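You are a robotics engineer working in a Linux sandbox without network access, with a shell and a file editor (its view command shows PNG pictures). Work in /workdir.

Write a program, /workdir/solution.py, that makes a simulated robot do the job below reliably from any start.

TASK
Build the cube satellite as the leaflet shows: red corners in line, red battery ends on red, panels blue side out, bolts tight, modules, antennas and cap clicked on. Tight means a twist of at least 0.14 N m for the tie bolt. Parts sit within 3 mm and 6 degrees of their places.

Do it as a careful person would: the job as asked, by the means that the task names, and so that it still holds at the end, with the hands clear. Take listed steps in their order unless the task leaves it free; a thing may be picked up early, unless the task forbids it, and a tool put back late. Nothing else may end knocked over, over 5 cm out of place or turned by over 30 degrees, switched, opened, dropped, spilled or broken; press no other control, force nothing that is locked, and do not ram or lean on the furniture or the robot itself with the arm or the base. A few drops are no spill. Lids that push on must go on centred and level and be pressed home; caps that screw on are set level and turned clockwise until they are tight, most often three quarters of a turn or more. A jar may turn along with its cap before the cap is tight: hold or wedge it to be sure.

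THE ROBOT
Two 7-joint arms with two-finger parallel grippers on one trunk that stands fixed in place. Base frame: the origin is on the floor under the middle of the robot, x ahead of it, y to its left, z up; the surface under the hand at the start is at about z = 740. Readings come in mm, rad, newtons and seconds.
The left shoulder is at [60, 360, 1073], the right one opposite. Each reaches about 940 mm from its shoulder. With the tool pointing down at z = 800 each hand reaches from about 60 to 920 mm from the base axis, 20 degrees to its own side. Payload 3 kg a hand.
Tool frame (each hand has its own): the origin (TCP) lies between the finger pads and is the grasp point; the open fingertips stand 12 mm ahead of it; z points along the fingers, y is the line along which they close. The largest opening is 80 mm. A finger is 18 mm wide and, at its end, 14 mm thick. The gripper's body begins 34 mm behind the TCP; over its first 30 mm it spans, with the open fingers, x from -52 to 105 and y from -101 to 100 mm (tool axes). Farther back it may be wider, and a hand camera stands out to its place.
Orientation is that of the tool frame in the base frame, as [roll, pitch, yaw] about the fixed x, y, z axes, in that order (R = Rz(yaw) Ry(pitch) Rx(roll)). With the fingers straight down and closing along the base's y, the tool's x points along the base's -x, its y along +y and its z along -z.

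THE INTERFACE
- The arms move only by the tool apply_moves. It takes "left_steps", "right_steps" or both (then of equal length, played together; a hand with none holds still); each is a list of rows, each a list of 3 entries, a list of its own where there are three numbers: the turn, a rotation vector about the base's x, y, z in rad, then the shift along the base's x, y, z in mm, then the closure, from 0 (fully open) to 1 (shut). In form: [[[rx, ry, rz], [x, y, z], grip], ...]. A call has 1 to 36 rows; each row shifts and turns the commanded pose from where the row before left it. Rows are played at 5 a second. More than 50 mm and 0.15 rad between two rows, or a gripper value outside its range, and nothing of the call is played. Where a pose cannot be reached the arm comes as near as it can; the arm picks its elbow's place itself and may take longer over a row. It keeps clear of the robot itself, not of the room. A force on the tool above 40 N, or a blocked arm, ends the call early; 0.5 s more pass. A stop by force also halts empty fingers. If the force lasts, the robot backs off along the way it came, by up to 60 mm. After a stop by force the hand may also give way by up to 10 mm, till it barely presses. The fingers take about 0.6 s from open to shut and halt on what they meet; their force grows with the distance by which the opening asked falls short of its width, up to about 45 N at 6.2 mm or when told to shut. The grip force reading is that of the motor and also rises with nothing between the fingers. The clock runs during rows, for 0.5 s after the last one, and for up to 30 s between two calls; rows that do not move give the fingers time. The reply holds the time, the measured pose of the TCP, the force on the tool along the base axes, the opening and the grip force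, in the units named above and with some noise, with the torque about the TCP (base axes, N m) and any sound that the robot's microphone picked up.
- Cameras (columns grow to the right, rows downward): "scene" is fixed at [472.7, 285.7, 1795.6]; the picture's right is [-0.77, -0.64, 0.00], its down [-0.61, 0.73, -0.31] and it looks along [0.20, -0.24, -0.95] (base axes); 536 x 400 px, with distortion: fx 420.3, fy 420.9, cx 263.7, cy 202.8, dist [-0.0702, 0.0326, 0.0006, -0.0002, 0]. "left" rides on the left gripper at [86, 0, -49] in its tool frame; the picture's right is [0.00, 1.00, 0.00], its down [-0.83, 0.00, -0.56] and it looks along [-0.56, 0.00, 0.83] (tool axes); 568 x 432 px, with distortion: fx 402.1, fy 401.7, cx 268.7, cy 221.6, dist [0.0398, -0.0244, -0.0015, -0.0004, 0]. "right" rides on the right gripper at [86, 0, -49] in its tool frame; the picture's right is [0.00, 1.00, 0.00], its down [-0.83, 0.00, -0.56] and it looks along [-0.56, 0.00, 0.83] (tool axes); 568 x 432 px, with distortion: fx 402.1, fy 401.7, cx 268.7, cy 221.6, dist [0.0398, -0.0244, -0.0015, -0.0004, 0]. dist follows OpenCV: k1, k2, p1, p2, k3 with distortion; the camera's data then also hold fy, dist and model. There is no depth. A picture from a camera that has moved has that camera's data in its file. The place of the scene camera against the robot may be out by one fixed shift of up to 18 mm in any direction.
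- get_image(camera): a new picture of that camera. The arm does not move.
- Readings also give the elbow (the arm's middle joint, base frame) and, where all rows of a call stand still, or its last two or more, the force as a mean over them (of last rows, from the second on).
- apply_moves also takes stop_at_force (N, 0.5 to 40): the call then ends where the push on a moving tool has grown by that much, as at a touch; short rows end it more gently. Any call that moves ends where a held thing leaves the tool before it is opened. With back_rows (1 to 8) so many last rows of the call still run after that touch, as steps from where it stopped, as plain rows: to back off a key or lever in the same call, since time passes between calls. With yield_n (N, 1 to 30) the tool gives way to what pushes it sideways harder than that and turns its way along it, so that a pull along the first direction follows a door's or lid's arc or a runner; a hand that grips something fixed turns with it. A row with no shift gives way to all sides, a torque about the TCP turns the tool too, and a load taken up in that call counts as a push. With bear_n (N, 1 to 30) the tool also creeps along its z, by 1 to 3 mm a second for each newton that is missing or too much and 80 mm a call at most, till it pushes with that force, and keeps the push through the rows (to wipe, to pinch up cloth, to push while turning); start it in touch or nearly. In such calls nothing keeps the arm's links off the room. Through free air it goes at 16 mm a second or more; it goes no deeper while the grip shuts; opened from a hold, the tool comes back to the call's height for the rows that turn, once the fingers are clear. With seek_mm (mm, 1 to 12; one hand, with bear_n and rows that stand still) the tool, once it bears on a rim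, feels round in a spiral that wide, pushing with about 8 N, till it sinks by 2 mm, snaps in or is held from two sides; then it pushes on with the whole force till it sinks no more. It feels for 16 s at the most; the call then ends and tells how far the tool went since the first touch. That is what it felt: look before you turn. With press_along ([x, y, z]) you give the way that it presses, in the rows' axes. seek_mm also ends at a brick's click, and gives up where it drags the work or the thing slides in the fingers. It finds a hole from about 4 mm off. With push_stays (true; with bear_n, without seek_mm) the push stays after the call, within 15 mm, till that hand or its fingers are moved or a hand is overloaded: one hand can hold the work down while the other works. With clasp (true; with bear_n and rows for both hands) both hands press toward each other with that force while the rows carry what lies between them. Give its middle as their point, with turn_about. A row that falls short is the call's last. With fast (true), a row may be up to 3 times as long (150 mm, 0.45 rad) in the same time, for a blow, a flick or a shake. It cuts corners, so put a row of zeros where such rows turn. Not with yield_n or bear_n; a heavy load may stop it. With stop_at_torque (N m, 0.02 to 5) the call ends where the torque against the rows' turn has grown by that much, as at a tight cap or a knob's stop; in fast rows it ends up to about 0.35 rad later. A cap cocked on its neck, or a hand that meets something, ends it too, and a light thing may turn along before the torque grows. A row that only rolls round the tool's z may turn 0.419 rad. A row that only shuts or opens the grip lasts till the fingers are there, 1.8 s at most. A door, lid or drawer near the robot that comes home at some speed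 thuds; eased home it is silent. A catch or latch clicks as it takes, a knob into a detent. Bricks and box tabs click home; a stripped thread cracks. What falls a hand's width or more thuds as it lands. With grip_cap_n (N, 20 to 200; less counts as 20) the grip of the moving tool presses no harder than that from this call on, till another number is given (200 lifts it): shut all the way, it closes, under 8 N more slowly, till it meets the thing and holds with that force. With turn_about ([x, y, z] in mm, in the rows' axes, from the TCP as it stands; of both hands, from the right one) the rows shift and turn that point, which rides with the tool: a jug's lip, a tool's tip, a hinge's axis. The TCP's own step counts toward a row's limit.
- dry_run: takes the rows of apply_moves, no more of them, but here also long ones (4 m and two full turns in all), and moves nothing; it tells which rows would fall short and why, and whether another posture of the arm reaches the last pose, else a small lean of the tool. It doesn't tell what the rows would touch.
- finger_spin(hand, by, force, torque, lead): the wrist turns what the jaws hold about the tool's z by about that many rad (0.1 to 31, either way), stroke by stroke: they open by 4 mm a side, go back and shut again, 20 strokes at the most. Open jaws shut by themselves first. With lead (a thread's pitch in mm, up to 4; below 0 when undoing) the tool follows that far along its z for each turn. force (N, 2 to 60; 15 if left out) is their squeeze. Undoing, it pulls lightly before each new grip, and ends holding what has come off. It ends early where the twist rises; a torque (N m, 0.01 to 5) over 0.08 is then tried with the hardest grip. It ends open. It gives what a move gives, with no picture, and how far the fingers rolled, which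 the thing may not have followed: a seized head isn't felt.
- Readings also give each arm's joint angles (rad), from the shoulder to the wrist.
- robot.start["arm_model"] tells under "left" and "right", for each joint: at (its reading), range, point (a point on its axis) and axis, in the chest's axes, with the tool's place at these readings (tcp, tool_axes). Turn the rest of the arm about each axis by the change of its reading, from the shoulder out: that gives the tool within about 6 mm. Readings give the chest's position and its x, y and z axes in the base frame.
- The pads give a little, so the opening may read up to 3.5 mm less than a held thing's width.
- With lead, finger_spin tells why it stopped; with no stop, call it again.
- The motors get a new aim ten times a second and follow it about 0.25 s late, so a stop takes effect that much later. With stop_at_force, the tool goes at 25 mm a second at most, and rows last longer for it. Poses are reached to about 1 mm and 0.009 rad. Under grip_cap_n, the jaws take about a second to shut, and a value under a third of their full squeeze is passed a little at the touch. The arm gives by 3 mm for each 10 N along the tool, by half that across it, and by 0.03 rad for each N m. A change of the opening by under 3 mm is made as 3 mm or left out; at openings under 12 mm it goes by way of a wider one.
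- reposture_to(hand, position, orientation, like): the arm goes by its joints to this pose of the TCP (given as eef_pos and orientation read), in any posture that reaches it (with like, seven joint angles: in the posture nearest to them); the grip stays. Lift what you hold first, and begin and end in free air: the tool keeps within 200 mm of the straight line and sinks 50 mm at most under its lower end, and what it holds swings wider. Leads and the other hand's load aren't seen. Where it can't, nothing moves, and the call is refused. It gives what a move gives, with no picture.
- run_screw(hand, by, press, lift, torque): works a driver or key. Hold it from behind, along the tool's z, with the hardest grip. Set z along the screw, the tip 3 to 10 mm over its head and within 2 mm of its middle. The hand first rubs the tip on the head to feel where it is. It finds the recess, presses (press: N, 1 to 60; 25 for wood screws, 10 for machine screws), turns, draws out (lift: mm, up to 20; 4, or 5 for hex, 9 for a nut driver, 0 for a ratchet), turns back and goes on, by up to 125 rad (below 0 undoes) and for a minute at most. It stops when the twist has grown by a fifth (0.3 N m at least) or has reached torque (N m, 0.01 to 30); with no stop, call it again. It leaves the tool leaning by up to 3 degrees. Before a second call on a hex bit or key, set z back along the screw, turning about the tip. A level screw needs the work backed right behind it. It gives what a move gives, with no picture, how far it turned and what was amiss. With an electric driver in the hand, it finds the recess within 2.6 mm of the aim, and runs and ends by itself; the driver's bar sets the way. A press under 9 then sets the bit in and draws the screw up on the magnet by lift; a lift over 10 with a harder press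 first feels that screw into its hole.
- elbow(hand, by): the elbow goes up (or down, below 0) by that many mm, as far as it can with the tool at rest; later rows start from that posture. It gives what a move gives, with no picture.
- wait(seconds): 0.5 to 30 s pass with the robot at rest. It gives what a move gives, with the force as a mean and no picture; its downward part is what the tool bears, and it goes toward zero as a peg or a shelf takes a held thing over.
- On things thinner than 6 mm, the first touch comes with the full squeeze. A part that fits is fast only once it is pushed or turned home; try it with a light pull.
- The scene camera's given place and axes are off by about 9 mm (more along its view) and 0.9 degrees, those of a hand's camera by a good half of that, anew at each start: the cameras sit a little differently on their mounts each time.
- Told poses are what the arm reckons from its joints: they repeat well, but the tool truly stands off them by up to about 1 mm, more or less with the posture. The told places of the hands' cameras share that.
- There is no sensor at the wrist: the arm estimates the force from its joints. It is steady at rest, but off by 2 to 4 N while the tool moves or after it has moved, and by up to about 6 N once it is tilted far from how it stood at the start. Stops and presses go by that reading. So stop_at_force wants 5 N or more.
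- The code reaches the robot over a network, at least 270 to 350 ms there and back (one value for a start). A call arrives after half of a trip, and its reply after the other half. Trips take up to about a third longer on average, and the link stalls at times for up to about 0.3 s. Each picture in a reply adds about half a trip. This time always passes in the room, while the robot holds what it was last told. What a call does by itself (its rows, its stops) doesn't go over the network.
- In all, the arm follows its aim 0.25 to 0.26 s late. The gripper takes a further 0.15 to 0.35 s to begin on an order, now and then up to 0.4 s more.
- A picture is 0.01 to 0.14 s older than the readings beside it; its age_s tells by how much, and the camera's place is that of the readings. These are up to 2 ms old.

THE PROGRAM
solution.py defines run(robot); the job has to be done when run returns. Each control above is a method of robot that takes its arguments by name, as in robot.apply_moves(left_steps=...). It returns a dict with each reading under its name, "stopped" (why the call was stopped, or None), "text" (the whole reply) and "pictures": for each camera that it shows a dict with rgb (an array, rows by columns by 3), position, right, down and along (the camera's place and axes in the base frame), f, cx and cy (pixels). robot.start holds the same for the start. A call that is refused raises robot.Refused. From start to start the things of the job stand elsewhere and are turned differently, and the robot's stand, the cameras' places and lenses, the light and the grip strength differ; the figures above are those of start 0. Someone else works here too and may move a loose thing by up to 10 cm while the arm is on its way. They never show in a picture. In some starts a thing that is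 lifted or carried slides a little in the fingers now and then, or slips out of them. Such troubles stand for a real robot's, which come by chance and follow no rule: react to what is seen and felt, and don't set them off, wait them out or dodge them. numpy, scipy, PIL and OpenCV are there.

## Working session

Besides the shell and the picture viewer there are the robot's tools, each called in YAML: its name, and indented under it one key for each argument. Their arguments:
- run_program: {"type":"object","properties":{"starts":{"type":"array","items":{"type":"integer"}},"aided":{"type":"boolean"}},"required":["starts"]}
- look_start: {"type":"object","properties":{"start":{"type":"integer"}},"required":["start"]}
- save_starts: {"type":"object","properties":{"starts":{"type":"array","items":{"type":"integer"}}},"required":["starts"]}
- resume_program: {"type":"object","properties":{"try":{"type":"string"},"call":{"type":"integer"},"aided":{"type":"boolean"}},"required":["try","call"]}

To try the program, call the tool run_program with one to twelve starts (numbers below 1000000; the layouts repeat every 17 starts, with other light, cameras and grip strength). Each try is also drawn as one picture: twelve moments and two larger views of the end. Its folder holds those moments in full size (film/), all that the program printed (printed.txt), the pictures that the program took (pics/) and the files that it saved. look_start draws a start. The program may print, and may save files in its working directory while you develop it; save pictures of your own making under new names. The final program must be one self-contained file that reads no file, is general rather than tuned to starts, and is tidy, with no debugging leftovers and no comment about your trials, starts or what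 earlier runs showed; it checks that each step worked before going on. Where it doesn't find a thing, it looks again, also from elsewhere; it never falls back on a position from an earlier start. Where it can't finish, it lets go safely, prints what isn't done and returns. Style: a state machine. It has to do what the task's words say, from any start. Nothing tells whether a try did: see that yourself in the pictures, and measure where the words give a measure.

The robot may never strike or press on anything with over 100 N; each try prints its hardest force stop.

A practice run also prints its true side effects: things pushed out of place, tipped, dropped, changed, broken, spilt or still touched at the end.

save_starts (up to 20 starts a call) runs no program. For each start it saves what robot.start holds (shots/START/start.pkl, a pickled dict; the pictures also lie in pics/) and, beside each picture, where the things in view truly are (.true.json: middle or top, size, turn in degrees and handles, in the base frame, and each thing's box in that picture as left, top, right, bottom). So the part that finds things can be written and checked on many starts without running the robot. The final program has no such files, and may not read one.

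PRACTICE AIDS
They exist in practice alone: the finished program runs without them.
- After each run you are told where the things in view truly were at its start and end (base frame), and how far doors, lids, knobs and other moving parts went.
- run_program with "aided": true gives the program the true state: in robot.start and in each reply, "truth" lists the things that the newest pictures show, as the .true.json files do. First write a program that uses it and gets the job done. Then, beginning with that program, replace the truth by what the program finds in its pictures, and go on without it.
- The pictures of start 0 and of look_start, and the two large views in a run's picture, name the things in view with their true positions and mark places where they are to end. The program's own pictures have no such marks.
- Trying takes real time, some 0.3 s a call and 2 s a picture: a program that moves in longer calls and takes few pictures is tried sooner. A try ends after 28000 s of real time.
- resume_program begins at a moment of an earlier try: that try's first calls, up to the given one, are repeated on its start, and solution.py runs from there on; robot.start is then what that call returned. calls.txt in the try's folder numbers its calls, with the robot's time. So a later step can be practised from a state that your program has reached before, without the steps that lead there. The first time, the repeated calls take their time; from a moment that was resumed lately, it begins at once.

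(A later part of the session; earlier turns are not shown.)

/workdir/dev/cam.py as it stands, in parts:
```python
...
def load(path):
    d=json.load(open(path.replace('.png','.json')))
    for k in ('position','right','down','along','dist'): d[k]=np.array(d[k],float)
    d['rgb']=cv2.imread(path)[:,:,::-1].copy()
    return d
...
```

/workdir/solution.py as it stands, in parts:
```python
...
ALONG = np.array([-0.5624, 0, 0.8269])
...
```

```bash
cd /workdir; cat dev/vis0.py; cat dev/g0.py; cat dev/mont.py; cat shots/0/pics/000_scene.true.json | head -c 6000
```

```text
import numpy as np, cv2
from scipy.spatial.transform import Rotation as Rot
from scipy.optimize import least_squares
from cam import *
def rot(v): return Rot.from_rotvec(v).as_matrix()
def frame(p=(0,0,0),R=np.eye(3)):
    T=np.eye(4); T[:3,:3]=R; T[:3,3]=p; return T
def flat(x,y,z,deg): return frame((x,y,z),rot([0,0,np.radians(deg)]))
def line(a,b,step=2.0,trim=0.8):
    a,b=np.array(a,float),np.array(b,float); L=np.linalg.norm(b-a); t=(b-a)/L
    return a,b
def measure(p,P,T,reach):
    uv=proj(p,P); t=proj(p,P+T*0.5)-uv; t/=np.linalg.norm(t,axis=1)[:,None]+1e-9; n=np.c_[-t[:,1],t[:,0]]
    s=np.arange(-reach-1,reach+1.01,0.5)
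    if 'f32' not in p: p['f32']=cv2.GaussianBlur(p['rgb'].astype(np.float32),(0,0),0.5)
    pr=0
    for k in(-1,0,1):
        g=(uv[:,None]+n[:,None]*s[None,:,None]+k*t[:,None]).astype(np.float32)
        pr=pr+cv2.remap(p['f32'],g[...,0],g[...,1],cv2.INTER_CUBIC)/3
    m=np.linalg.norm(pr[:,2:]-pr[:,:-2],axis=2); s=s[1:-1]
    pk=np.zeros_like(m); pk[:,1:-1]=m[:,1:-1]*((m[:,1:-1]>=m[:,2:])&(m[:,1:-1]>=m[:,:-2]))
    j=np.clip((np.sqrt(pk)*np.exp(-0.5*(s/reach)**2)).argmax(1),1,len(s)-2); i=np.arange(len(P))
    a,b,c=m[i,j-1],m[i,j],m[i,j+1]
    d=s[j]+0.25*np.clip((a-c)/(a-2*b+c-1e-6),-2,2)
    ok=(pk[i,j]>8)&(uv>4).all(1)&(uv[:,0]<563)&(uv[:,1]<427)&~((uv[:,1]>325)&((uv[:,0]<125)|(uv[:,0]>400)))
    return uv+n*d[:,None],n,ok
def seg(a,b,n=12):
    a,b=np.array(a,float),np.array(b,float); f=((np.arange(n)+.5)/n*0.9+0.05)[:,None]
    return a+(b-a)*f,np.tile((b-a)/np.linalg.norm(b-a),(n,1))
def rect(cx,cy,z,sx,sy,n=12):
    c=[(cx-sx/2,cy-sy/2,z),(cx+sx/2,cy-sy/2,z),(cx+sx/2,cy+sy/2,z),(cx-sx/2,cy+sy/2,z)]
    return [seg(c[i],c[i-1],n) for i in range(4)]
def ring(cx,cy,z,r,n=16):
    a=np.arange(n)*2*np.pi/n
    return [(np.c_[cx+r*np.cos(a),cy+r*np.sin(a),np.full(n,z)],np.c_[-np.sin(a),np.cos(a),np.zeros(n)])]
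def cat(l,T=np.eye(4)):
    P=np.vstack([x[0] for x in l]); D=np.vstack([x[1] for x in l])
    return P@T[:3,:3].T+T[:3,3],D@T[:3,:3].T
def fit(build,v0,reaches=(4,2.5,1.5,1.5),prior=None):
    """build(dict)-> list of (pic,P,T)"""
    names=list(v0); v=np.array([v0[k] for k in names],float)
    for reach in reaches:
        ms=[measure(p,P,T,reach) for p,P,T in build(dict(zip(names,v)))]
        def f(v):
            d=dict(zip(names,v))
            return np.concatenate([(((proj(p,P)-m[0])*m[1]).sum(1))[m[2]] for (p,P,T),m in zip(build(d),ms)]+[np.array([(d[k]-v0[k])*1e-2 for k in names])])
        s=least_squares(f,v,loss='cauchy',f_scale=0.5,x_scale='jac',max_nfev=10); v=s.x
    print('n',len(s.fun),'med',np.median(abs(s.fun)).round(3))
    return dict(zip(names,v))
def corr(p,x):
    if 'f32' not in p: p['f32']=cv2.GaussianBlur(p['rgb'].astype(np.float32),(0,0),0.5)
    x=np.array(x); q=dict(p); R=Rm(p); q['position']=p['position']+x[:3]@R; R2=Rot.from_rotvec(x[3:6]).as_matrix().T@R
    q['right'],q['down'],q['along']=R2; return q
def show(d): print({k:round(float(v),4 if abs(v)<0.05 else 2) for k,v in d.items()})
def overlay(p,P,z=4,pad=15):
    uv=proj(p,P); lo=np.clip(uv.min(0)-pad,0,None).astype(int); hi=np.minimum(uv.max(0)+pad,[568,432]).astype(int)
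    im=cv2.resize(p['rgb'][lo[1]:hi[1],lo[0]:hi[0]],None,fx=z,fy=z,interpolation=cv2.INTER_CUBIC)
    for q in (uv-lo+.5)*z-.5: cv2.circle(im,(int(round(q[0])),int(round(q[1]))),1,(255,0,255),-1)
    return im[::-1,::-1]
def tile(ims,cols):
    h=max(i.shape[0] for i in ims); w=max(i.shape[1] for i in ims)
    ims=[np.pad(i,((0,h-i.shape[0]),(0,w-i.shape[1]),(0,0))) for i in ims]
    while len(ims)%cols: ims.append(np.zeros_like(ims[0]))
    return np.vstack([np.hstack(ims[i:i+cols]) for i in range(0,len(ims),cols)])
from vis0 import *
LOG=pickle.load(open('../runs/006_start0/log.pkl','rb'))
HE={h:np.load(f'he_{h}.npy') for h in('left','right')}
V=[corr(l['pic'],HE[l['hand']]) for l in LOG]
POSE=dict(jig=(770.55,100.1,762.17,0),yellow=(623.6,272.11,740,-4.67),green=(648.74,419.17,739.8,13.02),blue=(795.81,279.65,739.9,-8.2),top=(797.63,415.55,740,-1.3))
def grid(p,pose,z,half=56,res=0.16,step=10):
    o=ortho(p,pose[:2],pose[2]+z,half,res,np.radians(pose[3])).copy(); n=o.shape[0]
    for a in range(-half//step*step+step,half,step):
        k=int(round((n-1)/2-a/res))
        for b in range(-half//step*step+step,half,step):
            j=int(round((n-1)/2-b/res)); cv2.drawMarker(o,(k,j),(255,0,255),cv2.MARKER_CROSS,5,1)
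        cv2.putText(o,str(a),(k-8,10),0,0.4,(255,0,255),1); cv2.putText(o,str(a),(0,k+4),0,0.4,(255,0,255),1)
    return o
B=dict(left=np.array([.41,.51,-.1]),right=np.array([-.74,-1.16,-.58]))
def fix(l):
    p=corr(l['pic'],HE[l['hand']]); p['position']=p['position']-B[l['hand']]; return p
W=[fix(l) for l in LOG]
def plane(p,c,eu,ev,half,res,step):
    n=int(2*half/res); a=(np.arange(n)-(n-1)/2)*res
    U,V=np.meshgrid(a,a); X=np.array(c)+U[...,None]*np.array(eu)-V[...,None]*np.array(ev); uv=proj(p,X).astype(np.float32)
    o=cv2.remap(p['rgb'],uv[...,0],uv[...,1],cv2.INTER_CUBIC)
    for u in range(-half//step*step+step,half,step):
        k=int(round((n-1)/2+u/res))
        for b in range(-half//step*step+step,half,step):
            cv2.drawMarker(o,(k,int(round((n-1)/2+b/res))),(255,0,255),cv2.MARKER_CROSS,5,1)
        cv2.putText(o,str(u),(k-8,10),0,0.35,(255,0,255),1); cv2.putText(o,str(-u),(0,k+4),0,0.35,(255,0,255),1)
    return o
import sys,cv2,numpy as np
# usage: mont.py out cols scale flip files...
out,cols,sc,flip=sys.argv[1],int(sys.argv[2]),float(sys.argv[3]),int(sys.argv[4])
ims=[]
for f in sys.argv[5:]:
    im=cv2.imread(f)
    if flip: im=im[::-1,::-1]
    im=cv2.resize(im,None,fx=sc,fy=sc,interpolation=cv2.INTER_CUBIC if sc>=1 else cv2.INTER_AREA)
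    cv2.putText(im,'/'.join(f.split('/')[-3::2])[-30:],(3,14),0,0.5,(0,255,255),1)
    ims.append(im)
h=max(i.shape[0] for i in ims); w=max(i.shape[1] for i in ims)
ims=[np.pad(i,((0,h-i.shape[0]),(0,w-i.shape[1]),(0,0))) for i in ims]
while len(ims)%cols: ims.append(np.zeros_like(ims[0]))
cv2.imwrite(out,np.vstack([np.hstack(ims[i:i+cols]) for i in range(0,len(ims),cols)]))
{"time_s": 0.0, "things": [{"name": "yellow battery deck", "centre": [623.0, 272.0, 757.0], "size": [100.0, 100.0, 33.0], "yaw": -95.0, "tilt": 0, "foot_top_z": [740.0, 773.0], "box": [190, 271, 248, 329]}, {"name": "green computer deck", "centre": [648.0, 419.0, 757.0], "size": [100.0, 100.0, 33.0], "yaw": -77.0, "tilt": 0, "foot_top_z": [740.0, 773.0], "box": [140, 311, 200, 370]}, {"name": "blue radio deck", "centre": [795.0, 279.0, 757.0], "size": [100.0, 100.0, 33.0], "yaw": -98.0, "tilt": 0, "foot_top_z": [740.0, 773.0], "box": [139, 230, 196, 286]}, {"name": "top plate", "centre": [797.0, 415.0, 751.0], "size": [100.0, 100.0, 22.0], "yaw": -91.0, "tilt": 0, "foot_top_z": [740.0, 762.0], "box": [103, 270, 159, 328]}, {"name": "battery cell", "centre": [609.0, -70.0, 755.0], "size": [65.0, 18.0, 18.0], "yaw": -90.0, "tilt": 0, "foot_top_z": [746.0, 764.0], "box": [300, 192, 320, 214]}, {"name": "battery cell", "centre": [651.0, -70.0, 755.0], "size": [65.0, 18.0, 18.0], "yaw": -90.0, "tilt": 0, "foot_top_z": [746.0, 764.0], "box": [287, 182, 308, 204]}, {"name": "solar panel", "centre": [820.0, -124.0, 785.0], "size": [71.0, 2.0, 83.0], "yaw": -90.0, "tilt": 2, "foot_top_z": [744.0, 827.0], "box": [254, 122, 271, 150]}, {"name": "solar panel", "centre": [820.0, -216.0, 785.0], "size": [71.0, 2.0, 83.0], "yaw": -90.0, "tilt": 2, "foot_top_z": [744.0, 827.0], "box": [276, 98, 293, 128]}, {"name":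 "solar panel", "centre": [868.0, -124.0, 785.0], "size": [71.0, 2.0, 83.0], "yaw": -90.0, "tilt": 2, "foot_top_z": [744.0, 827.0], "box": [240, 111, 258, 141]}, {"name": "solar panel", "centre": [870.0, -216.0, 785.0], "size": [71.0, 2.0, 83.0], "yaw": -90.0, "tilt": 2, "foot_top_z": [744.0, 827.0], "box": [261, 88, 279, 118]}, {"name": "orange plug in module", "centre": [688.0, -165.0, 750.0], "size": [30.0, 16.0, 21.0], "yaw": -87.0, "tilt": 0, "foot_top_z": [740.0, 761.0], "box": [303, 154, 314, 167]}, {"name": "purple plug in module", "centre": [618.0, -215.0, 750.0], "size": [30.0, 16.0, 21.0], "yaw": -113.0, "tilt": 0, "foot_top_z": [740.0, 761.0], "box": [334, 157, 347, 169]}, {"name": "tie bolt", "centre": [730.0, -50.0, 800.0], "size": [20.0, 20.0, 112.0], "yaw": -90.0, "tilt": 1, "foot_top_z": [744.0, 856.0], "box": [266, 162, 275, 177]}, {"name": "tie bolt", "centre": [730.0, -94.0, 800.0], "size": [20.0, 20.0, 112.0], "yaw": -90.0, "tilt": 1, "foot_top_z": [744.0, 856.0], "box": [277, 149, 286, 165]}, {"name": "tie bolt", "centre": [730.0, -138.0, 800.0], "size": [20.0, 20.0, 112.0], "yaw": -90.0, "tilt": 1, "foot_top_z": [744.0, 856.0], "box": [289, 138, 297, 154]}, {"name": "tie bolt", "centre": [730.0, -182.0, 800.0], "size": [20.0, 20.0, 112.0], "yaw": -90.0, "tilt": 1, "foot_top_z": [744.0, 856.0], "box": [299, 126, 308, 143]}]}
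```

View /workdir/start0/pics/000_scene.png

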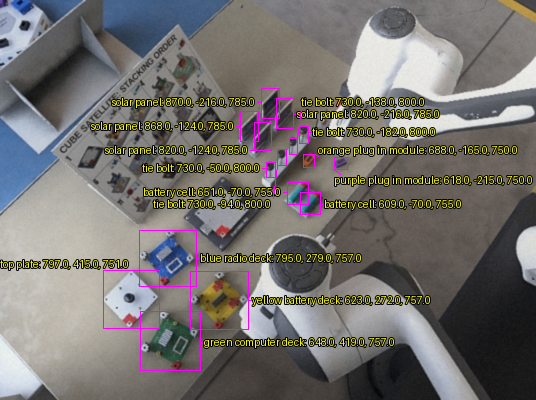

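```bash
cd /workdir; ls runs/003_start0 runs/003_start0/pics | head -80; cat runs/003_start0/printed.txt | head -30; python3 - <<'E'
import pickle
d=pickle.load(open('shots/0/start.pkl','rb'))
print(d.keys()); print(d['arm_model']); print(d['text'][:1500])
E
```

```text
runs/003_start0:
calls.txt
film
film.png
pics
printed.txt
solution.py

runs/003_start0/pics:
000_left.json
000_left.png
000_right.json
000_right.png
000_scene.json
000_scene.png
003_left.json
003_left.png
006_left.json
006_left.png
008_left.json
008_left.png
010_left.json
010_left.png
013_left.json
013_left.png
015_left.json
015_left.png
017_left.json
017_left.png
021_left.json
021_left.png
024_left.json
024_left.png
026_left.json
026_left.png
029_left.json
029_left.png
031_left.json
031_left.png
033_left.json
033_left.png
036_left.json
036_left.png
039_left.json
039_left.png
041_left.json
041_left.png
044_left.json
044_left.png
047_right.json
047_right.png
050_right.json
050_right.png
052_right.json
052_right.png
055_right.json
055_right.png
057_right.json
057_right.png
060_right.json
060_right.png
062_right.json
062_right.png
065_right.json
065_right.png
067_right.json
067_right.png
069_right.json
069_right.png
time: 1.1
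left_eef_pos: [519.8, 179.8, 1060.5]
left_orientation: [3.142, 0.175, -3.141]
left_contact_force: [1.6, 0.2, -0.3]
left_ft_torque: [0.06, 0.22, -0.01]
left_finger_gap: 79.9
left_gripper_force: 0.0
left_joint angles: [0.257, -0.225, 0.129, 2.396, -0.051, 0.808, 0.417]
left_elbow: [66.0, 347.0, 1398.9]
right_eef_pos: [619.2, -223.2, 994.1]
right_orientation: [-3.141, 0.0, 3.142]
right_contact_force: [0.1, 0.1, -0.3]
right_ft_torque: [0.0, -0.03, 0.01]
right_finger_gap: 79.9
right_gripper_force: 0.1
right_joint angles: [0.164, 0.168, 0.079, 2.063, -0.016, 0.911, 0.251]
right_elbow: [190.9, -332.0, 1371.0]
left joints allow a turn about the tool's z of: [4.189, -1.745]
chest position: [-0.2, 0.1, 1073.1]
chest axes: [[1.0, 0.0, 0.0001], [0.0, 1.0, 0.0], [-0.0001, 0.0, 1.0]]
dict_keys(['stopped', 'text', 'time', 'left_eef_pos', 'left_orientation', 'left_contact_force', 'left_ft_torque', 'left_finger_gap', 'left_gripper_force', 'left_joint angles', 'left_elbow', 'right_eef_pos', 'right_orientation', 'right_contact_force', 'right_ft_torque', 'right_finger_gap', 'right_gripper_force', 'right_joint angles', 'right_elbow', "left joints allow a turn about the tool's z of", 'chest position', 'chest axes', 'truth', 'pictures']) dict_keys([])
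look left t 3.5 p [748.2, 80.5, 1043.8] o [3.142, 0.49, -3.141] F [0.8, 0.7, -0.9] T [0.19, -0.03, -0.02] gap 79.9 gf 0.1 stop None q [0.311, 0.429, 0.106, 1.698, -0.412, 0.599, 0.691]
look left t 7.1 p [921.1, 197.8, 1034.7] o [-3.14, 0.437, -3.14] F [1.7, 0.8, -0.1] T [0.23, 0.17, -0.04] gap 79.9 gf 0.2 stop None q [0.178, 1.161, 0.087, 0.463, -0.182, 1.096, 0.246]
look left t 9.5 p [919.9, 193.2, 1034.7] o [-3.14, 0.435, -3.138] F [1.5, 0.4, -0.4] T [0.24, 0.11, -0.03] gap 79.9 gf 0.1 stop None q [0.185, 1.159, 0.086, 0.464, -0.183, 1.096, 0.253]
look left t 11.1 p [917.9, 182.6, 1034.3] o [-3.14, 0.436, -3.138] F [1.7, 0.0, -0.6] T [0.31, 0.08, -0.05] gap 79.9 gf 0.0 stop None q [0.197, 1.159, 0.082, 0.468, -0.187, 1.094, 0.267]
look left t 13.2 p [894.1, 81.2, 983.8] o [3.142, 0.435, -3.14] F [0.7, 1.7, 0.0] T [0.27, -0.05, -0.03] gap 79.9 gf 0.0 stop None q [0.37, 1.232, -0.08, 0.457, -0.084, 1.045, 0.387]
look left t 15.4 p [875.1, 80.4, 934.9] o [-3.14, 0.435, -3.138] F [0.2, 1.5, 0.7] T [0.12, 0.06, -0.12] gap 79.9 gf 0.0 stop None q [0.435, 1.037, -0.155, 0.946, -0.037, 0.759, 0.407]
look left t 17.5 p [874.4, 200.5, 934.8] o [-3.141, 0.436, 3.136] F [-0.1, 1.4, -0.3] T [0.19, -0.02, -0.03] gap 79.9 gf 0.1 stop None q [0.286, 0.864, -0.119, 1.258, -0.005, 0.595, 0.227]
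look left t 23.7 p [751.8, 127.9, 888.5] o [3.142, -0.368, 3.136] F [0.1, 0.2, 0.0] T [0.13, 0.14, 0.13] gap 79.9 gf 0.0 stop None q [0.293, 1.25, -0.005, 0.487, 0.108, 1.758, 0.288]
look left t 26.1 p [734.7, 114.2, 858.9] o [-3.138, -0.002, -3.136] F [-0.2, -0.2, -1.0] T [0.18, 0.04, -0.05] gap 79.9 gf 0.1 stop None q [0.379, 0.771, -0.038, 1.478, 0.038, 0.894, 0.332]
dict_keys(['stopped', 'text', 'time', 'left_eef_pos', 'left_orientation', 'left_contact_force', 'left_ft_torque', 'left_finger_gap', 'left_gripper_force', 'left_joint angles', 'left_elbow', 'right_eef_pos', 'right_orientation', 'right_contact_force', 'right_ft_torque', 'right_finger_gap', 'right_gripper_force', 'right_joint angles', 'right_elbow', 'chest position', 'chest axes', 'pictures', 'arm_model'])
{'left': {'at': [0.27524, -0.22323, 0.11292, 2.37574, 0.03037, 0.98821, 0.36774], 'range': [[-2.86234, 2.86234], [-1.72788, 1.72788], [-2.86234, 2.86234], [0.10472, 3.03687], [-2.86234, 2.86234], [-0.57596, 3.12414], [-3.64774, 2.07694]], 'point': [[60.0, 360.0, 0.0], [60.0, 360.0, 0.0], [-7.3, 379.0, 308.2], [67.1, 348.3, 326.3], [407.6, 214.1, 183.8], [407.6, 214.1, 183.8], [489.6, 182.4, 76.8]], 'axis': [[0.0, 0.0, -1.0], [0.2717, 0.9624, 0.0], [0.2131, -0.0602, -0.9752], [0.3757, 0.9264, 0.0249], [-0.7787, 0.301, 0.5505], [0.3603, 0.9328, -0.0004], [0.0004, 0.0003, 1.0]], 'slides': [False, False, False, False, False, False, False], 'tcp': [489.6, 182.3, -23.2], 'tool_axes': [[-1.0, 0.0008, 0.0004], [0.0008, 1.0, -0.0003], [-0.0004, -0.0003, -1.0]]}, 'right': {'at': [0.16389, 0.16755, 0.07871, 2.06298, -0.01641, 0.91176, 0.25185], 'range': [[-2.86234, 2.86234], [-1.72788, 1.72788], [-2.86234, 2.86234], [0.10472, 3.03687], [-2.86234, 2.86234], [-0.57596, 3.12414], [-3.64774, 2.07694]], 'point': [[60.0,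 -360.0, 0.0], [60.0, -360.0, 0.0], [112.0, -351.4, 311.6], [190.9, -331.8, 297.9], [534.2, -244.9, 127.8], [534.2, -244.9, 127.8], [619.4, -223.0, 20.8]], 'axis': [[0.0, 0.0, 1.0], [-0.1632, 0.9866, 0.0], [0.1646, 0.0272, 0.986], [-0.2392, 0.9709, 0.0131], [0.7655, 0.1969, -0.6125], [-0.249, 0.9685, 0.0001], [-0.0003, 0.0, -1.0]], 'slides': [False, False, False, False, False, False, False], 'tcp': [619.4, -223.0, -79.2], 'tool_axes': [[-1.0, 0.0002, 0.0003], [0.0002, 1.0, 0.0], [-0.0003, 0.0, -1.0]]}}
time: 0.0
left_eef_pos: [489.5, 182.2, 1050.1]
left_orientation: [-3.141, 0.0, 3.14]
left_contact_force: [0.0, 0.0, 0.0]
left_ft_torque: [0.0, 0.0, 0.0]
left_finger_gap: 79.9
left_gripper_force: 0.1
left_joint angles: [0.276, -0.223, 0.113, 2.375, 0.03, 0.988, 0.368]
left_elbow: [67.0, 347.9, 1399.2]
right_eef_pos: [619.3, -223.3, 994.0]
right_orientation: [-3.141, 0.0, 3.142]
right_contact_force: [0.0, 0.0, 0.0]
right_ft_torque: [0.0, 0.0, 0.0]
right_finger_gap: 79.9
right_gripper_force: 0.1
right_joint angles: [0.164, 0.168, 0.079, 2.063, -0.016, 0.911, 0.251]
right_elbow: [190.9, -332.0, 1371.0]
chest position: [-0.1, 0.1, 1073.1]
chest axes: [[1.0, -0.0004, 0.0], [0.0004, 1.0, 0.0], [0.0, 0.0, 1.0]]
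```

```bash
cd /workdir; mkdir -p tmp; P=runs/003_start0/pics; python3 dev/mont.py tmp/m1.png 3 1 1 $P/003_left.png $P/008_left.png $P/015_left.png $P/021_left.png $P/026_left.png $P/031_left.png; python3 dev/mont.py tmp/m2.png 3 1 1 $P/047_right.png $P/052_right.png $P/057_right.png $P/062_right.png $P/065_right.png $P/069_right.png
```

```text
(no output)
```

View /workdir/tmp/m1.png

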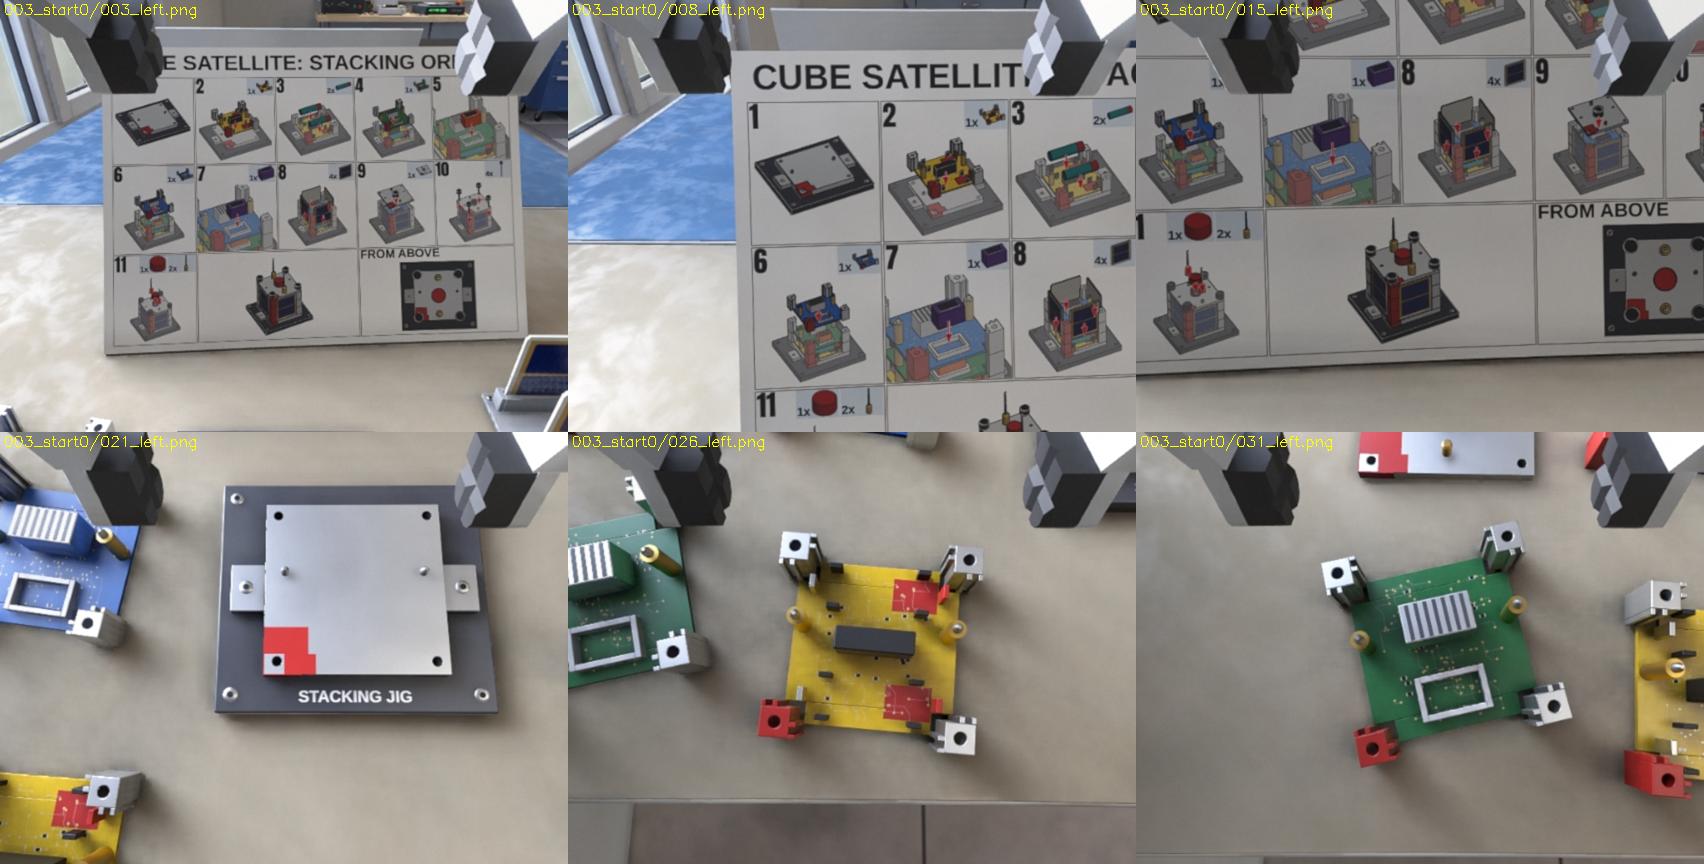

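View /workdir/tmp/m2.png

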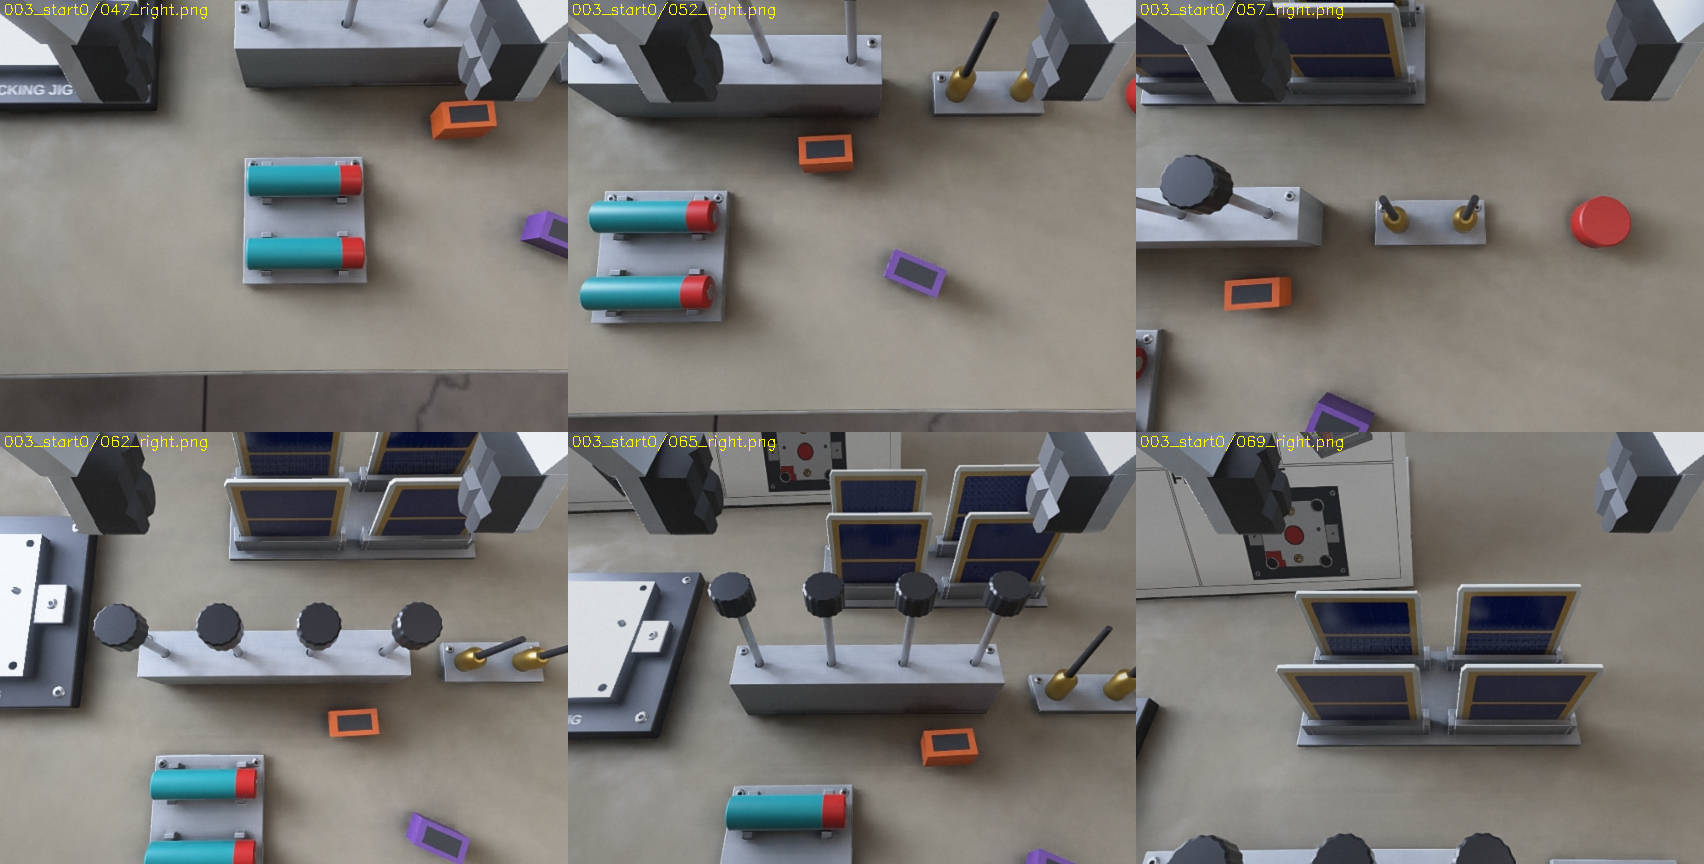

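```bash
cd /workdir; cat > dev/arm0.py <<'E'
import pickle
import numpy as np, cv2
from scipy.spatial.transform import Rotation

UP = np.array([0.0, 0.0, 1.0])
DOWN = np.diag([-1.0, 1.0, -1.0])
SHOULDER = {'left': np.array([60.0, 360, 1073]), 'right': np.array([60.0, -360, 1073])}
CAM = np.array([86.0, 0, -49]); ALONG = np.array([-0.5624, 0, 0.8269])
norm = np.linalg.norm
def rot(v): return Rotation.from_rotvec(v).as_matrix()
def rotvec(R): return Rotation.from_matrix(R).as_rotvec()
def pose(p=(0, 0, 0), R=np.eye(3)):
    T = np.eye(4); T[:3, :3] = R; T[:3, 3] = p; return T
def flat(x, y, z, deg=0.0): return pose((x, y, z), rot(UP * np.radians(deg)))
def shifted(T, d):
    return pose(T[:3, 3] + d, T[:3, :3])
def hand(p, yaw=0.0, pitch=0.0, roll=0.0):
    return pose(p, rot(UP * np.radians(yaw)) @ rot([np.radians(roll), 0, 0]) @ rot([0, np.radians(pitch), 0]) @ DOWN)
inv = np.linalg.inv

class Arm:
    def __init__(s, robot, name):
        s.robot, s.name = robot, name
        s.read(robot.start)
        s.grip = 0.0 if s.reply[name + '_gripper_force'] < 3 else 1.0
        if s.grip == 0: s.grip = float(np.clip(1 - s.gap / 80, 0, 1))
    def read(s, r):
        s.reply = r
        s.T = pose(r[s.name + '_eef_pos'], Rotation.from_euler('xyz', r[s.name + '_orientation']).as_matrix())
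        s.gap = r[s.name + '_finger_gap']; s.force = np.array(r[s.name + '_contact_force'])
        return r
    @property
    def p(s): return s.T[:3, 3].copy()
    def split(s, T):
        z = T[:3, 2]; axis = np.cross(-UP, z)
        lean = axis / max(norm(axis), 1e-9) * np.arctan2(norm(axis), -z[2])
        U = rot(-lean) @ T[:3, :3] @ DOWN
        d = T[:3, 3] - 207 * z - SHOULDER[s.name]
        mid = np.arctan2(d[1], d[0]) + (-0.785 if s.name == 'left' else 0.785)
        return mid + (np.arctan2(U[1, 0], U[0, 0]) - mid + np.pi) % (2 * np.pi) - np.pi, lean
    def slack(s, T):
        z = T[:3, 2]; A = T[:3, 3] - 207 * z - SHOULDER[s.name]; a = A @ z
        return 719 - np.hypot(a, norm(A - a * z) - 88)
    def rows(s, A, B, step=45.0):
        (ya, la), (yb, lb) = s.split(A), s.split(B)
        d = B[:3, 3] - A[:3, 3]
        n = int(max(1, np.ceil(norm(d) / step), np.ceil((abs(yb - ya) + norm(lb - la)) / 0.14)))
        Rs = [rot(la + (lb - la) * f) @ rot(UP * (ya + (yb - ya) * f)) for f in np.linspace(0, 1, n + 1)]
        return [[rotvec(b @ a.T).tolist(), (d / n).tolist(), s.grip] for a, b in zip(Rs, Rs[1:])]
    def still(s, n): return [[[0, 0, 0], [0, 0, 0], s.grip]] * n
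    def play(s, rows, **kw):
        for i in range(0, len(rows), 36):
            r = s.read(s.robot.apply_moves(**{s.name + '_steps': rows[i:i + 36]}, **kw))
            if r['stopped']: break
        return r
    def go(s, *way, step=45.0, rest=1, gap=None, **kw):
        if gap is not None: s.grip = 1 - gap / 80
        rows = []
        for A, B in zip((s.T,) + way, way): rows += s.rows(A, B, step)
        return s.play(rows + s.still(rest), **kw)
    def jaws(s, gap, **kw):
        s.grip = 1 - gap / 80
        return s.play(s.still(3), **kw)
    def exact(s, T, tol=0.35, n=5):
        for i in range(n):
            if norm(s.p - T[:3, 3]) < tol: break
            s.go(T)
    def over(s, T, z, **kw):
        a = s.T.copy(); a[2, 3] = max(z, a[2, 3]); b = T.copy(); b[2, 3] = max(z, b[2, 3])
        return s.go(a, b, T, **kw)

LOG = []
OUT = open('out.txt', 'w')
np.set_printoptions(precision=2, suppress=True, linewidth=200)
def P(*a): print(*a, file=OUT, flush=True)
def S(A, tag):
    r = A.reply; n = A.name
    P(tag, n[0], 't', r['time'], 'p', r[n+'_eef_pos'], 'o', r[n+'_orientation'], 'F', r[n+'_contact_force'], 'T', r[n+'_ft_torque'], 'gap', r[n+'_finger_gap'], 'gf', r[n+'_gripper_force'], 'stop', r['stopped'], [l for l in r['text'].split('\n') if not l.startswith(('left_', 'right_', 'time', 'chest')) and 'joints allow' not in l])
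def snap(A, tag, *names):
    r = A.robot.get_image(camera=A.name)
    LOG.append(dict(tag=tag, hand=A.name, pic=r['pictures'][A.name], T=A.T.copy(), gap=A.gap, truth=r.get('truth')))
    pickle.dump(LOG, open('log.pkl', 'wb'))
    t = r.get('truth') or []
    if isinstance(t, dict): t = t.get('things', [])
    for th in t:
        if any(n in th['name'] for n in names): P('   truth', tag, th['name'], th.get('centre'), th.get('yaw'), th.get('tilt'))
def eye(target, dist, yaw=0, pitch=0, roll=0):
    T = hand((0, 0, 0), yaw, pitch, roll); T[:3, 3] = np.array(target, float) - T[:3, :3] @ (CAM + ALONG * dist); return T
JIG = flat(770, 100, 762)
E
cat > dev/x1.py <<'E'
def run(robot):
    L = Arm(robot, 'left'); R = Arm(robot, 'right')
    Y = flat(623.4, 272.0, 740, -4.67)
    G = hand((0, 0, 20), -90)
    L.over(shifted(Y @ G, UP * 40), 900, gap=30); S(L, 'above'); snap(L, 'above yellow', 'yellow')
    L.go(Y @ G, step=15); L.exact(Y @ G); S(L, 'at')
    G = inv(Y) @ L.T
    L.jaws(0); S(L, 'shut')
    G[0, 3] = 0
    L.go(shifted(L.T, UP * 70), step=20); S(L, 'lift'); snap(L, 'held yellow', 'yellow')
    L.over(shifted(JIG @ G, UP * 9), 830); S(L, 'over'); L.exact(shifted(JIG @ G, UP * 9)); S(L, 'exact'); snap(L, 'over jig', 'yellow')
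    L.go(shifted(JIG @ G, -UP * 3), step=2, stop_at_force=6); S(L, 'down')
    L.jaws(30); S(L, 'open')
    L.go(shifted(L.T, UP * 80)); L.go(eye((770, 100, 770), 170, 0, 10), gap=80); snap(L, 'yellow placed', 'yellow')
    # near cell
    C = flat(609, -70, 755)
    G = hand((0, 0, 8), -90)
    L.over(shifted(C @ G, UP * 40), 900, gap=30); S(L, 'above'); snap(L, 'above cell', 'cell')
    L.go(C @ G, step=10, stop_at_force=8); S(L, 'at')
    L.jaws(0); S(L, 'shut')
    L.go(shifted(L.T, UP * 10), step=2); S(L, 'lift1')
    L.go(shifted(L.T, UP * 70), step=20); S(L, 'lift'); snap(L, 'held cell', 'cell')
    D = JIG @ flat(29.5, 0, 11)
    L.over(shifted(D @ G, UP * 20), 880); L.exact(shifted(D @ G, UP * 20)); S(L, 'exact'); snap(L, 'over yellow', 'cell')
    L.go(shifted(D @ G, -UP * 3), step=2, stop_at_force=8); S(L, 'down'); snap(L, 'cell down', 'cell')
    L.jaws(22); S(L, 'open')
    L.go(shifted(L.T, UP * 80)); L.go(eye((770, 100, 770), 170, 0, 10), gap=80); snap(L, 'cell placed', 'cell', 'yellow')
E
cat dev/arm0.py dev/x1.py > solution.py
```

```text
(no output)
```

run_program:
  starts: [0]
  aided: true

```text
start 0: the program ran to its end; ended at 63 s after 37 calls; force stops 0; side effects: none; picture: runs/008_start0/film.png
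truly, at the start (base frame, mm): yellow battery deck middle [623.0, 272.0, 757.0], turned -95.0 degrees; green computer deck middle [648.0, 419.0, 757.0], turned -77.0 degrees; blue radio deck middle [795.0, 279.0, 757.0], turned -98.0 degrees; top plate middle [797.0, 415.0, 751.0], turned -91.0 degrees; battery cell middle [609.0, -70.0, 755.0], turned -90.0 degrees; battery cell middle [651.0, -70.0, 755.0], turned -90.0 degrees; solar panel middle [820.0, -124.0, 785.0], turned -90.0 degrees; solar panel middle [820.0, -216.0, 785.0], turned -90.0 degrees; solar panel middle [868.0, -124.0, 785.0], turned -90.0 degrees; solar panel middle [870.0, -216.0, 785.0], turned -90.0 degrees; orange plug in module middle [688.0, -165.0, 750.0], turned -87.0 degrees; purple plug in module middle [618.0, -215.0, 750.0], turned -113.0 degrees; tie bolt middle [730.0, -50.0, 800.0], turned -90.0 degrees; tie bolt middle [730.0, -94.0, 800.0], turned -90.0 degrees; tie bolt middle [730.0, -138.0, 800.0], turned -90.0 degrees; tie bolt middle [730.0, -182.0, 800.0], turned -90.0 degrees
truly, at the end (base frame, mm): yellow battery deck middle [770.0, 100.0, 779.0], turned -90.0 degrees; green computer deck middle [648.0, 419.0, 757.0], turned -77.0 degrees; blue radio deck middle [795.0, 279.0, 757.0], turned -98.0 degrees; top plate middle [797.0, 415.0, 751.0], turned -91.0 degrees; battery cell middle [799.0, 100.0, 774.0], turned -90.0 degrees; battery cell middle [651.0, -70.0, 755.0], turned -90.0 degrees; solar panel middle [820.0, -124.0, 785.0], turned -90.0 degrees; solar panel middle [820.0, -216.0, 785.0], turned -90.0 degrees; solar panel middle [868.0, -124.0, 785.0], turned -90.0 degrees; solar panel middle [870.0, -216.0, 785.0], turned -90.0 degrees; orange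 plug in module middle [688.0, -165.0, 750.0], turned -87.0 degrees; purple plug in module middle [618.0, -215.0, 750.0], turned -113.0 degrees; tie bolt middle [730.0, -50.0, 800.0], turned -90.0 degrees; tie bolt middle [730.0, -94.0, 800.0], turned -90.0 degrees; tie bolt middle [730.0, -138.0, 800.0], turned -90.0 degrees; tie bolt middle [730.0, -182.0, 800.0], turned -90.0 degrees
```

```bash
cd /workdir; cat runs/008_start0/out.txt; cat > dev/sh.py <<'E'
import sys,pickle,cv2,numpy as np
# sh.py run cols scale [indices]
import glob
d=glob.glob('/workdir/runs/%03d_*'%int(sys.argv[1]))[0]; cols=int(sys.argv[2]); sc=float(sys.argv[3])
LOG=pickle.load(open(d+'/log.pkl','rb')); idx=[int(a) for a in sys.argv[4:]] or range(len(LOG))
ims=[]
for i in idx:
    l=LOG[i]; im=np.ascontiguousarray(l['pic']['rgb'][::-1,::-1,::-1])
    im=cv2.resize(im,None,fx=sc,fy=sc,interpolation=cv2.INTER_CUBIC if sc>=1 else cv2.INTER_AREA)
    cv2.putText(im,'%d %s'%(i%len(LOG),l['tag']),(3,im.shape[0]-6),0,0.5,(0,255,255),1); ims.append(im)
while len(ims)%cols: ims.append(np.zeros_like(ims[0]))
cv2.imwrite('/workdir/tmp/m.png',np.vstack([np.hstack(ims[i:i+cols]) for i in range(0,len(ims),cols)]))
E
python3 dev/sh.py 8 3 1
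```

```text
above l t 4.9 p [624.1, 272.4, 800.0] o [-3.14, 0.002, 1.494] F [0.0, 0.8, 0.0] T [0.21, 0.08, 0.02] gap 29.9 gf 0.0 stop None []
   truth above yellow yellow battery deck [623.0, 272.0, 757.0] -95.0 0
at l t 13.2 p [622.8, 271.9, 759.5] o [-3.138, 0.001, 1.485] F [-0.2, 0.6, 1.7] T [0.15, -0.09, -0.04] gap 29.9 gf 0.0 stop None []
shut l t 15.1 p [622.8, 271.9, 759.5] o [-3.138, 0.001, 1.485] F [-0.8, 0.7, 1.8] T [0.09, -0.12, -0.03] gap 11.6 gf 45.1 stop None []
lift l t 16.9 p [622.8, 271.3, 829.9] o [-3.138, 0.001, 1.485] F [0.6, -0.1, -2.0] T [0.2, -0.05, -0.12] gap 11.6 gf 44.9 stop None []
   truth held yellow yellow battery deck [623.0, 271.0, 827.0] -95.0 0
over l t 20.1 p [770.1, 99.6, 789.6] o [-3.133, -0.002, 1.566] F [-1.4, 1.7, -0.7] T [-0.04, -0.12, 0.15] gap 11.6 gf 44.6 stop None []
exact l t 25.0 p [770.0, 99.8, 790.3] o [-3.138, 0.005, 1.566] F [0.9, 0.1, -1.2] T [0.15, 0.21, 0.19] gap 11.6 gf 44.9 stop None []
   truth over jig yellow battery deck [770.0, 100.0, 787.0] -90.0 0
down l t 27.8 p [770.4, 99.8, 781.5] o [-3.14, 0.003, 1.566] F [0.8, 0.9, 1.0] T [0.14, 0.27, 0.21] gap 11.6 gf 44.8 stop stopped in row 7 (left hand): the force on the tool changed by as much as was asked; the commanded pose now lies on the row's line, as far along as the tool got ["stopped in row 7 (left hand): the force on the tool changed by as much as was asked; the commanded pose now lies on the row's line, as far along as the tool got"]
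open l t 29.7 p [770.4, 99.7, 781.5] o [-3.14, 0.003, 1.566] F [0.5, 1.0, 1.2] T [0.1, 0.21, 0.21] gap 29.6 gf 0.1 stop None []
   truth yellow placed yellow battery deck [770.0, 100.0, 779.0] -90.0 0
above l t 39.6 p [609.0, -69.1, 802.5] o [3.136, -0.001, 1.566] F [-1.9, 1.5, -1.1] T [0.04, -0.2, -0.03] gap 29.6 gf 0.1 stop None []
   truth above cell battery cell [609.0, -70.0, 755.0] -90.0 0
   truth above cell battery cell [651.0, -70.0, 755.0] -90.0 0
at l t 42.8 p [608.9, -70.6, 763.1] o [-3.14, 0.002, 1.573] F [1.0, 0.6, -0.5] T [0.15, 0.26, 0.1] gap 29.6 gf 0.0 stop None []
shut l t 44.7 p [608.9, -70.6, 763.2] o [-3.14, 0.002, 1.573] F [0.9, 0.6, -0.4] T [0.14, 0.25, 0.1] gap 16.7 gf 44.9 stop None []
lift1 l t 46.7 p [609.1, -70.0, 773.3] o [-3.14, 0.002, 1.573] F [0.5, -0.1, -2.9] T [0.25, 0.24, -0.03] gap 16.7 gf 45.5 stop None []
lift l t 48.6 p [609.4, -70.3, 843.1] o [-3.14, 0.002, 1.573] F [1.1, 1.1, -0.3] T [0.18, 0.13, 0.03] gap 16.7 gf 44.9 stop None []
   truth held cell battery cell [609.0, -70.0, 835.0] -90.0 1
   truth held cell battery cell [651.0, -70.0, 755.0] -90.0 0
exact l t 51.9 p [799.2, 99.9, 801.0] o [3.14, -0.004, 1.569] F [0.0, 1.3, -0.7] T [0.06, 0.22, -0.09] gap 16.7 gf 45.1 stop None []
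   truth over yellow battery cell [799.0, 100.0, 793.0] -90.0 1
   truth over yellow battery cell [651.0, -70.0, 755.0] -90.0 0
down l t 54.6 p [800.7, 99.0, 797.5] o [3.133, 0.0, 1.571] F [1.0, 0.1, 0.5] T [0.34, 0.15, 0.02] gap 0.0 gf 34.6 stop stopped in row 7 (left hand): the held thing left the tool; the commanded pose is now the measured one ['stopped in row 7 (left hand): the held thing left the tool; the commanded pose is now the measured one']
   truth cell down battery cell [799.0, 100.0, 774.0] -90.0 0
   truth cell down battery cell [651.0, -70.0, 755.0] -90.0 0
open l t 56.9 p [801.0, 99.0, 797.2] o [3.131, 0.0, 1.571] F [1.2, 0.1, 0.6] T [0.36, 0.14, 0.01] gap 21.8 gf 0.0 stop None []
   truth cell placed yellow battery deck [770.0, 100.0, 779.0] -90.0 0
   truth cell placed battery cell [799.0, 100.0, 774.0] -90.0 0
   truth cell placed battery cell [651.0, -70.0, 755.0] -90.0 0
```

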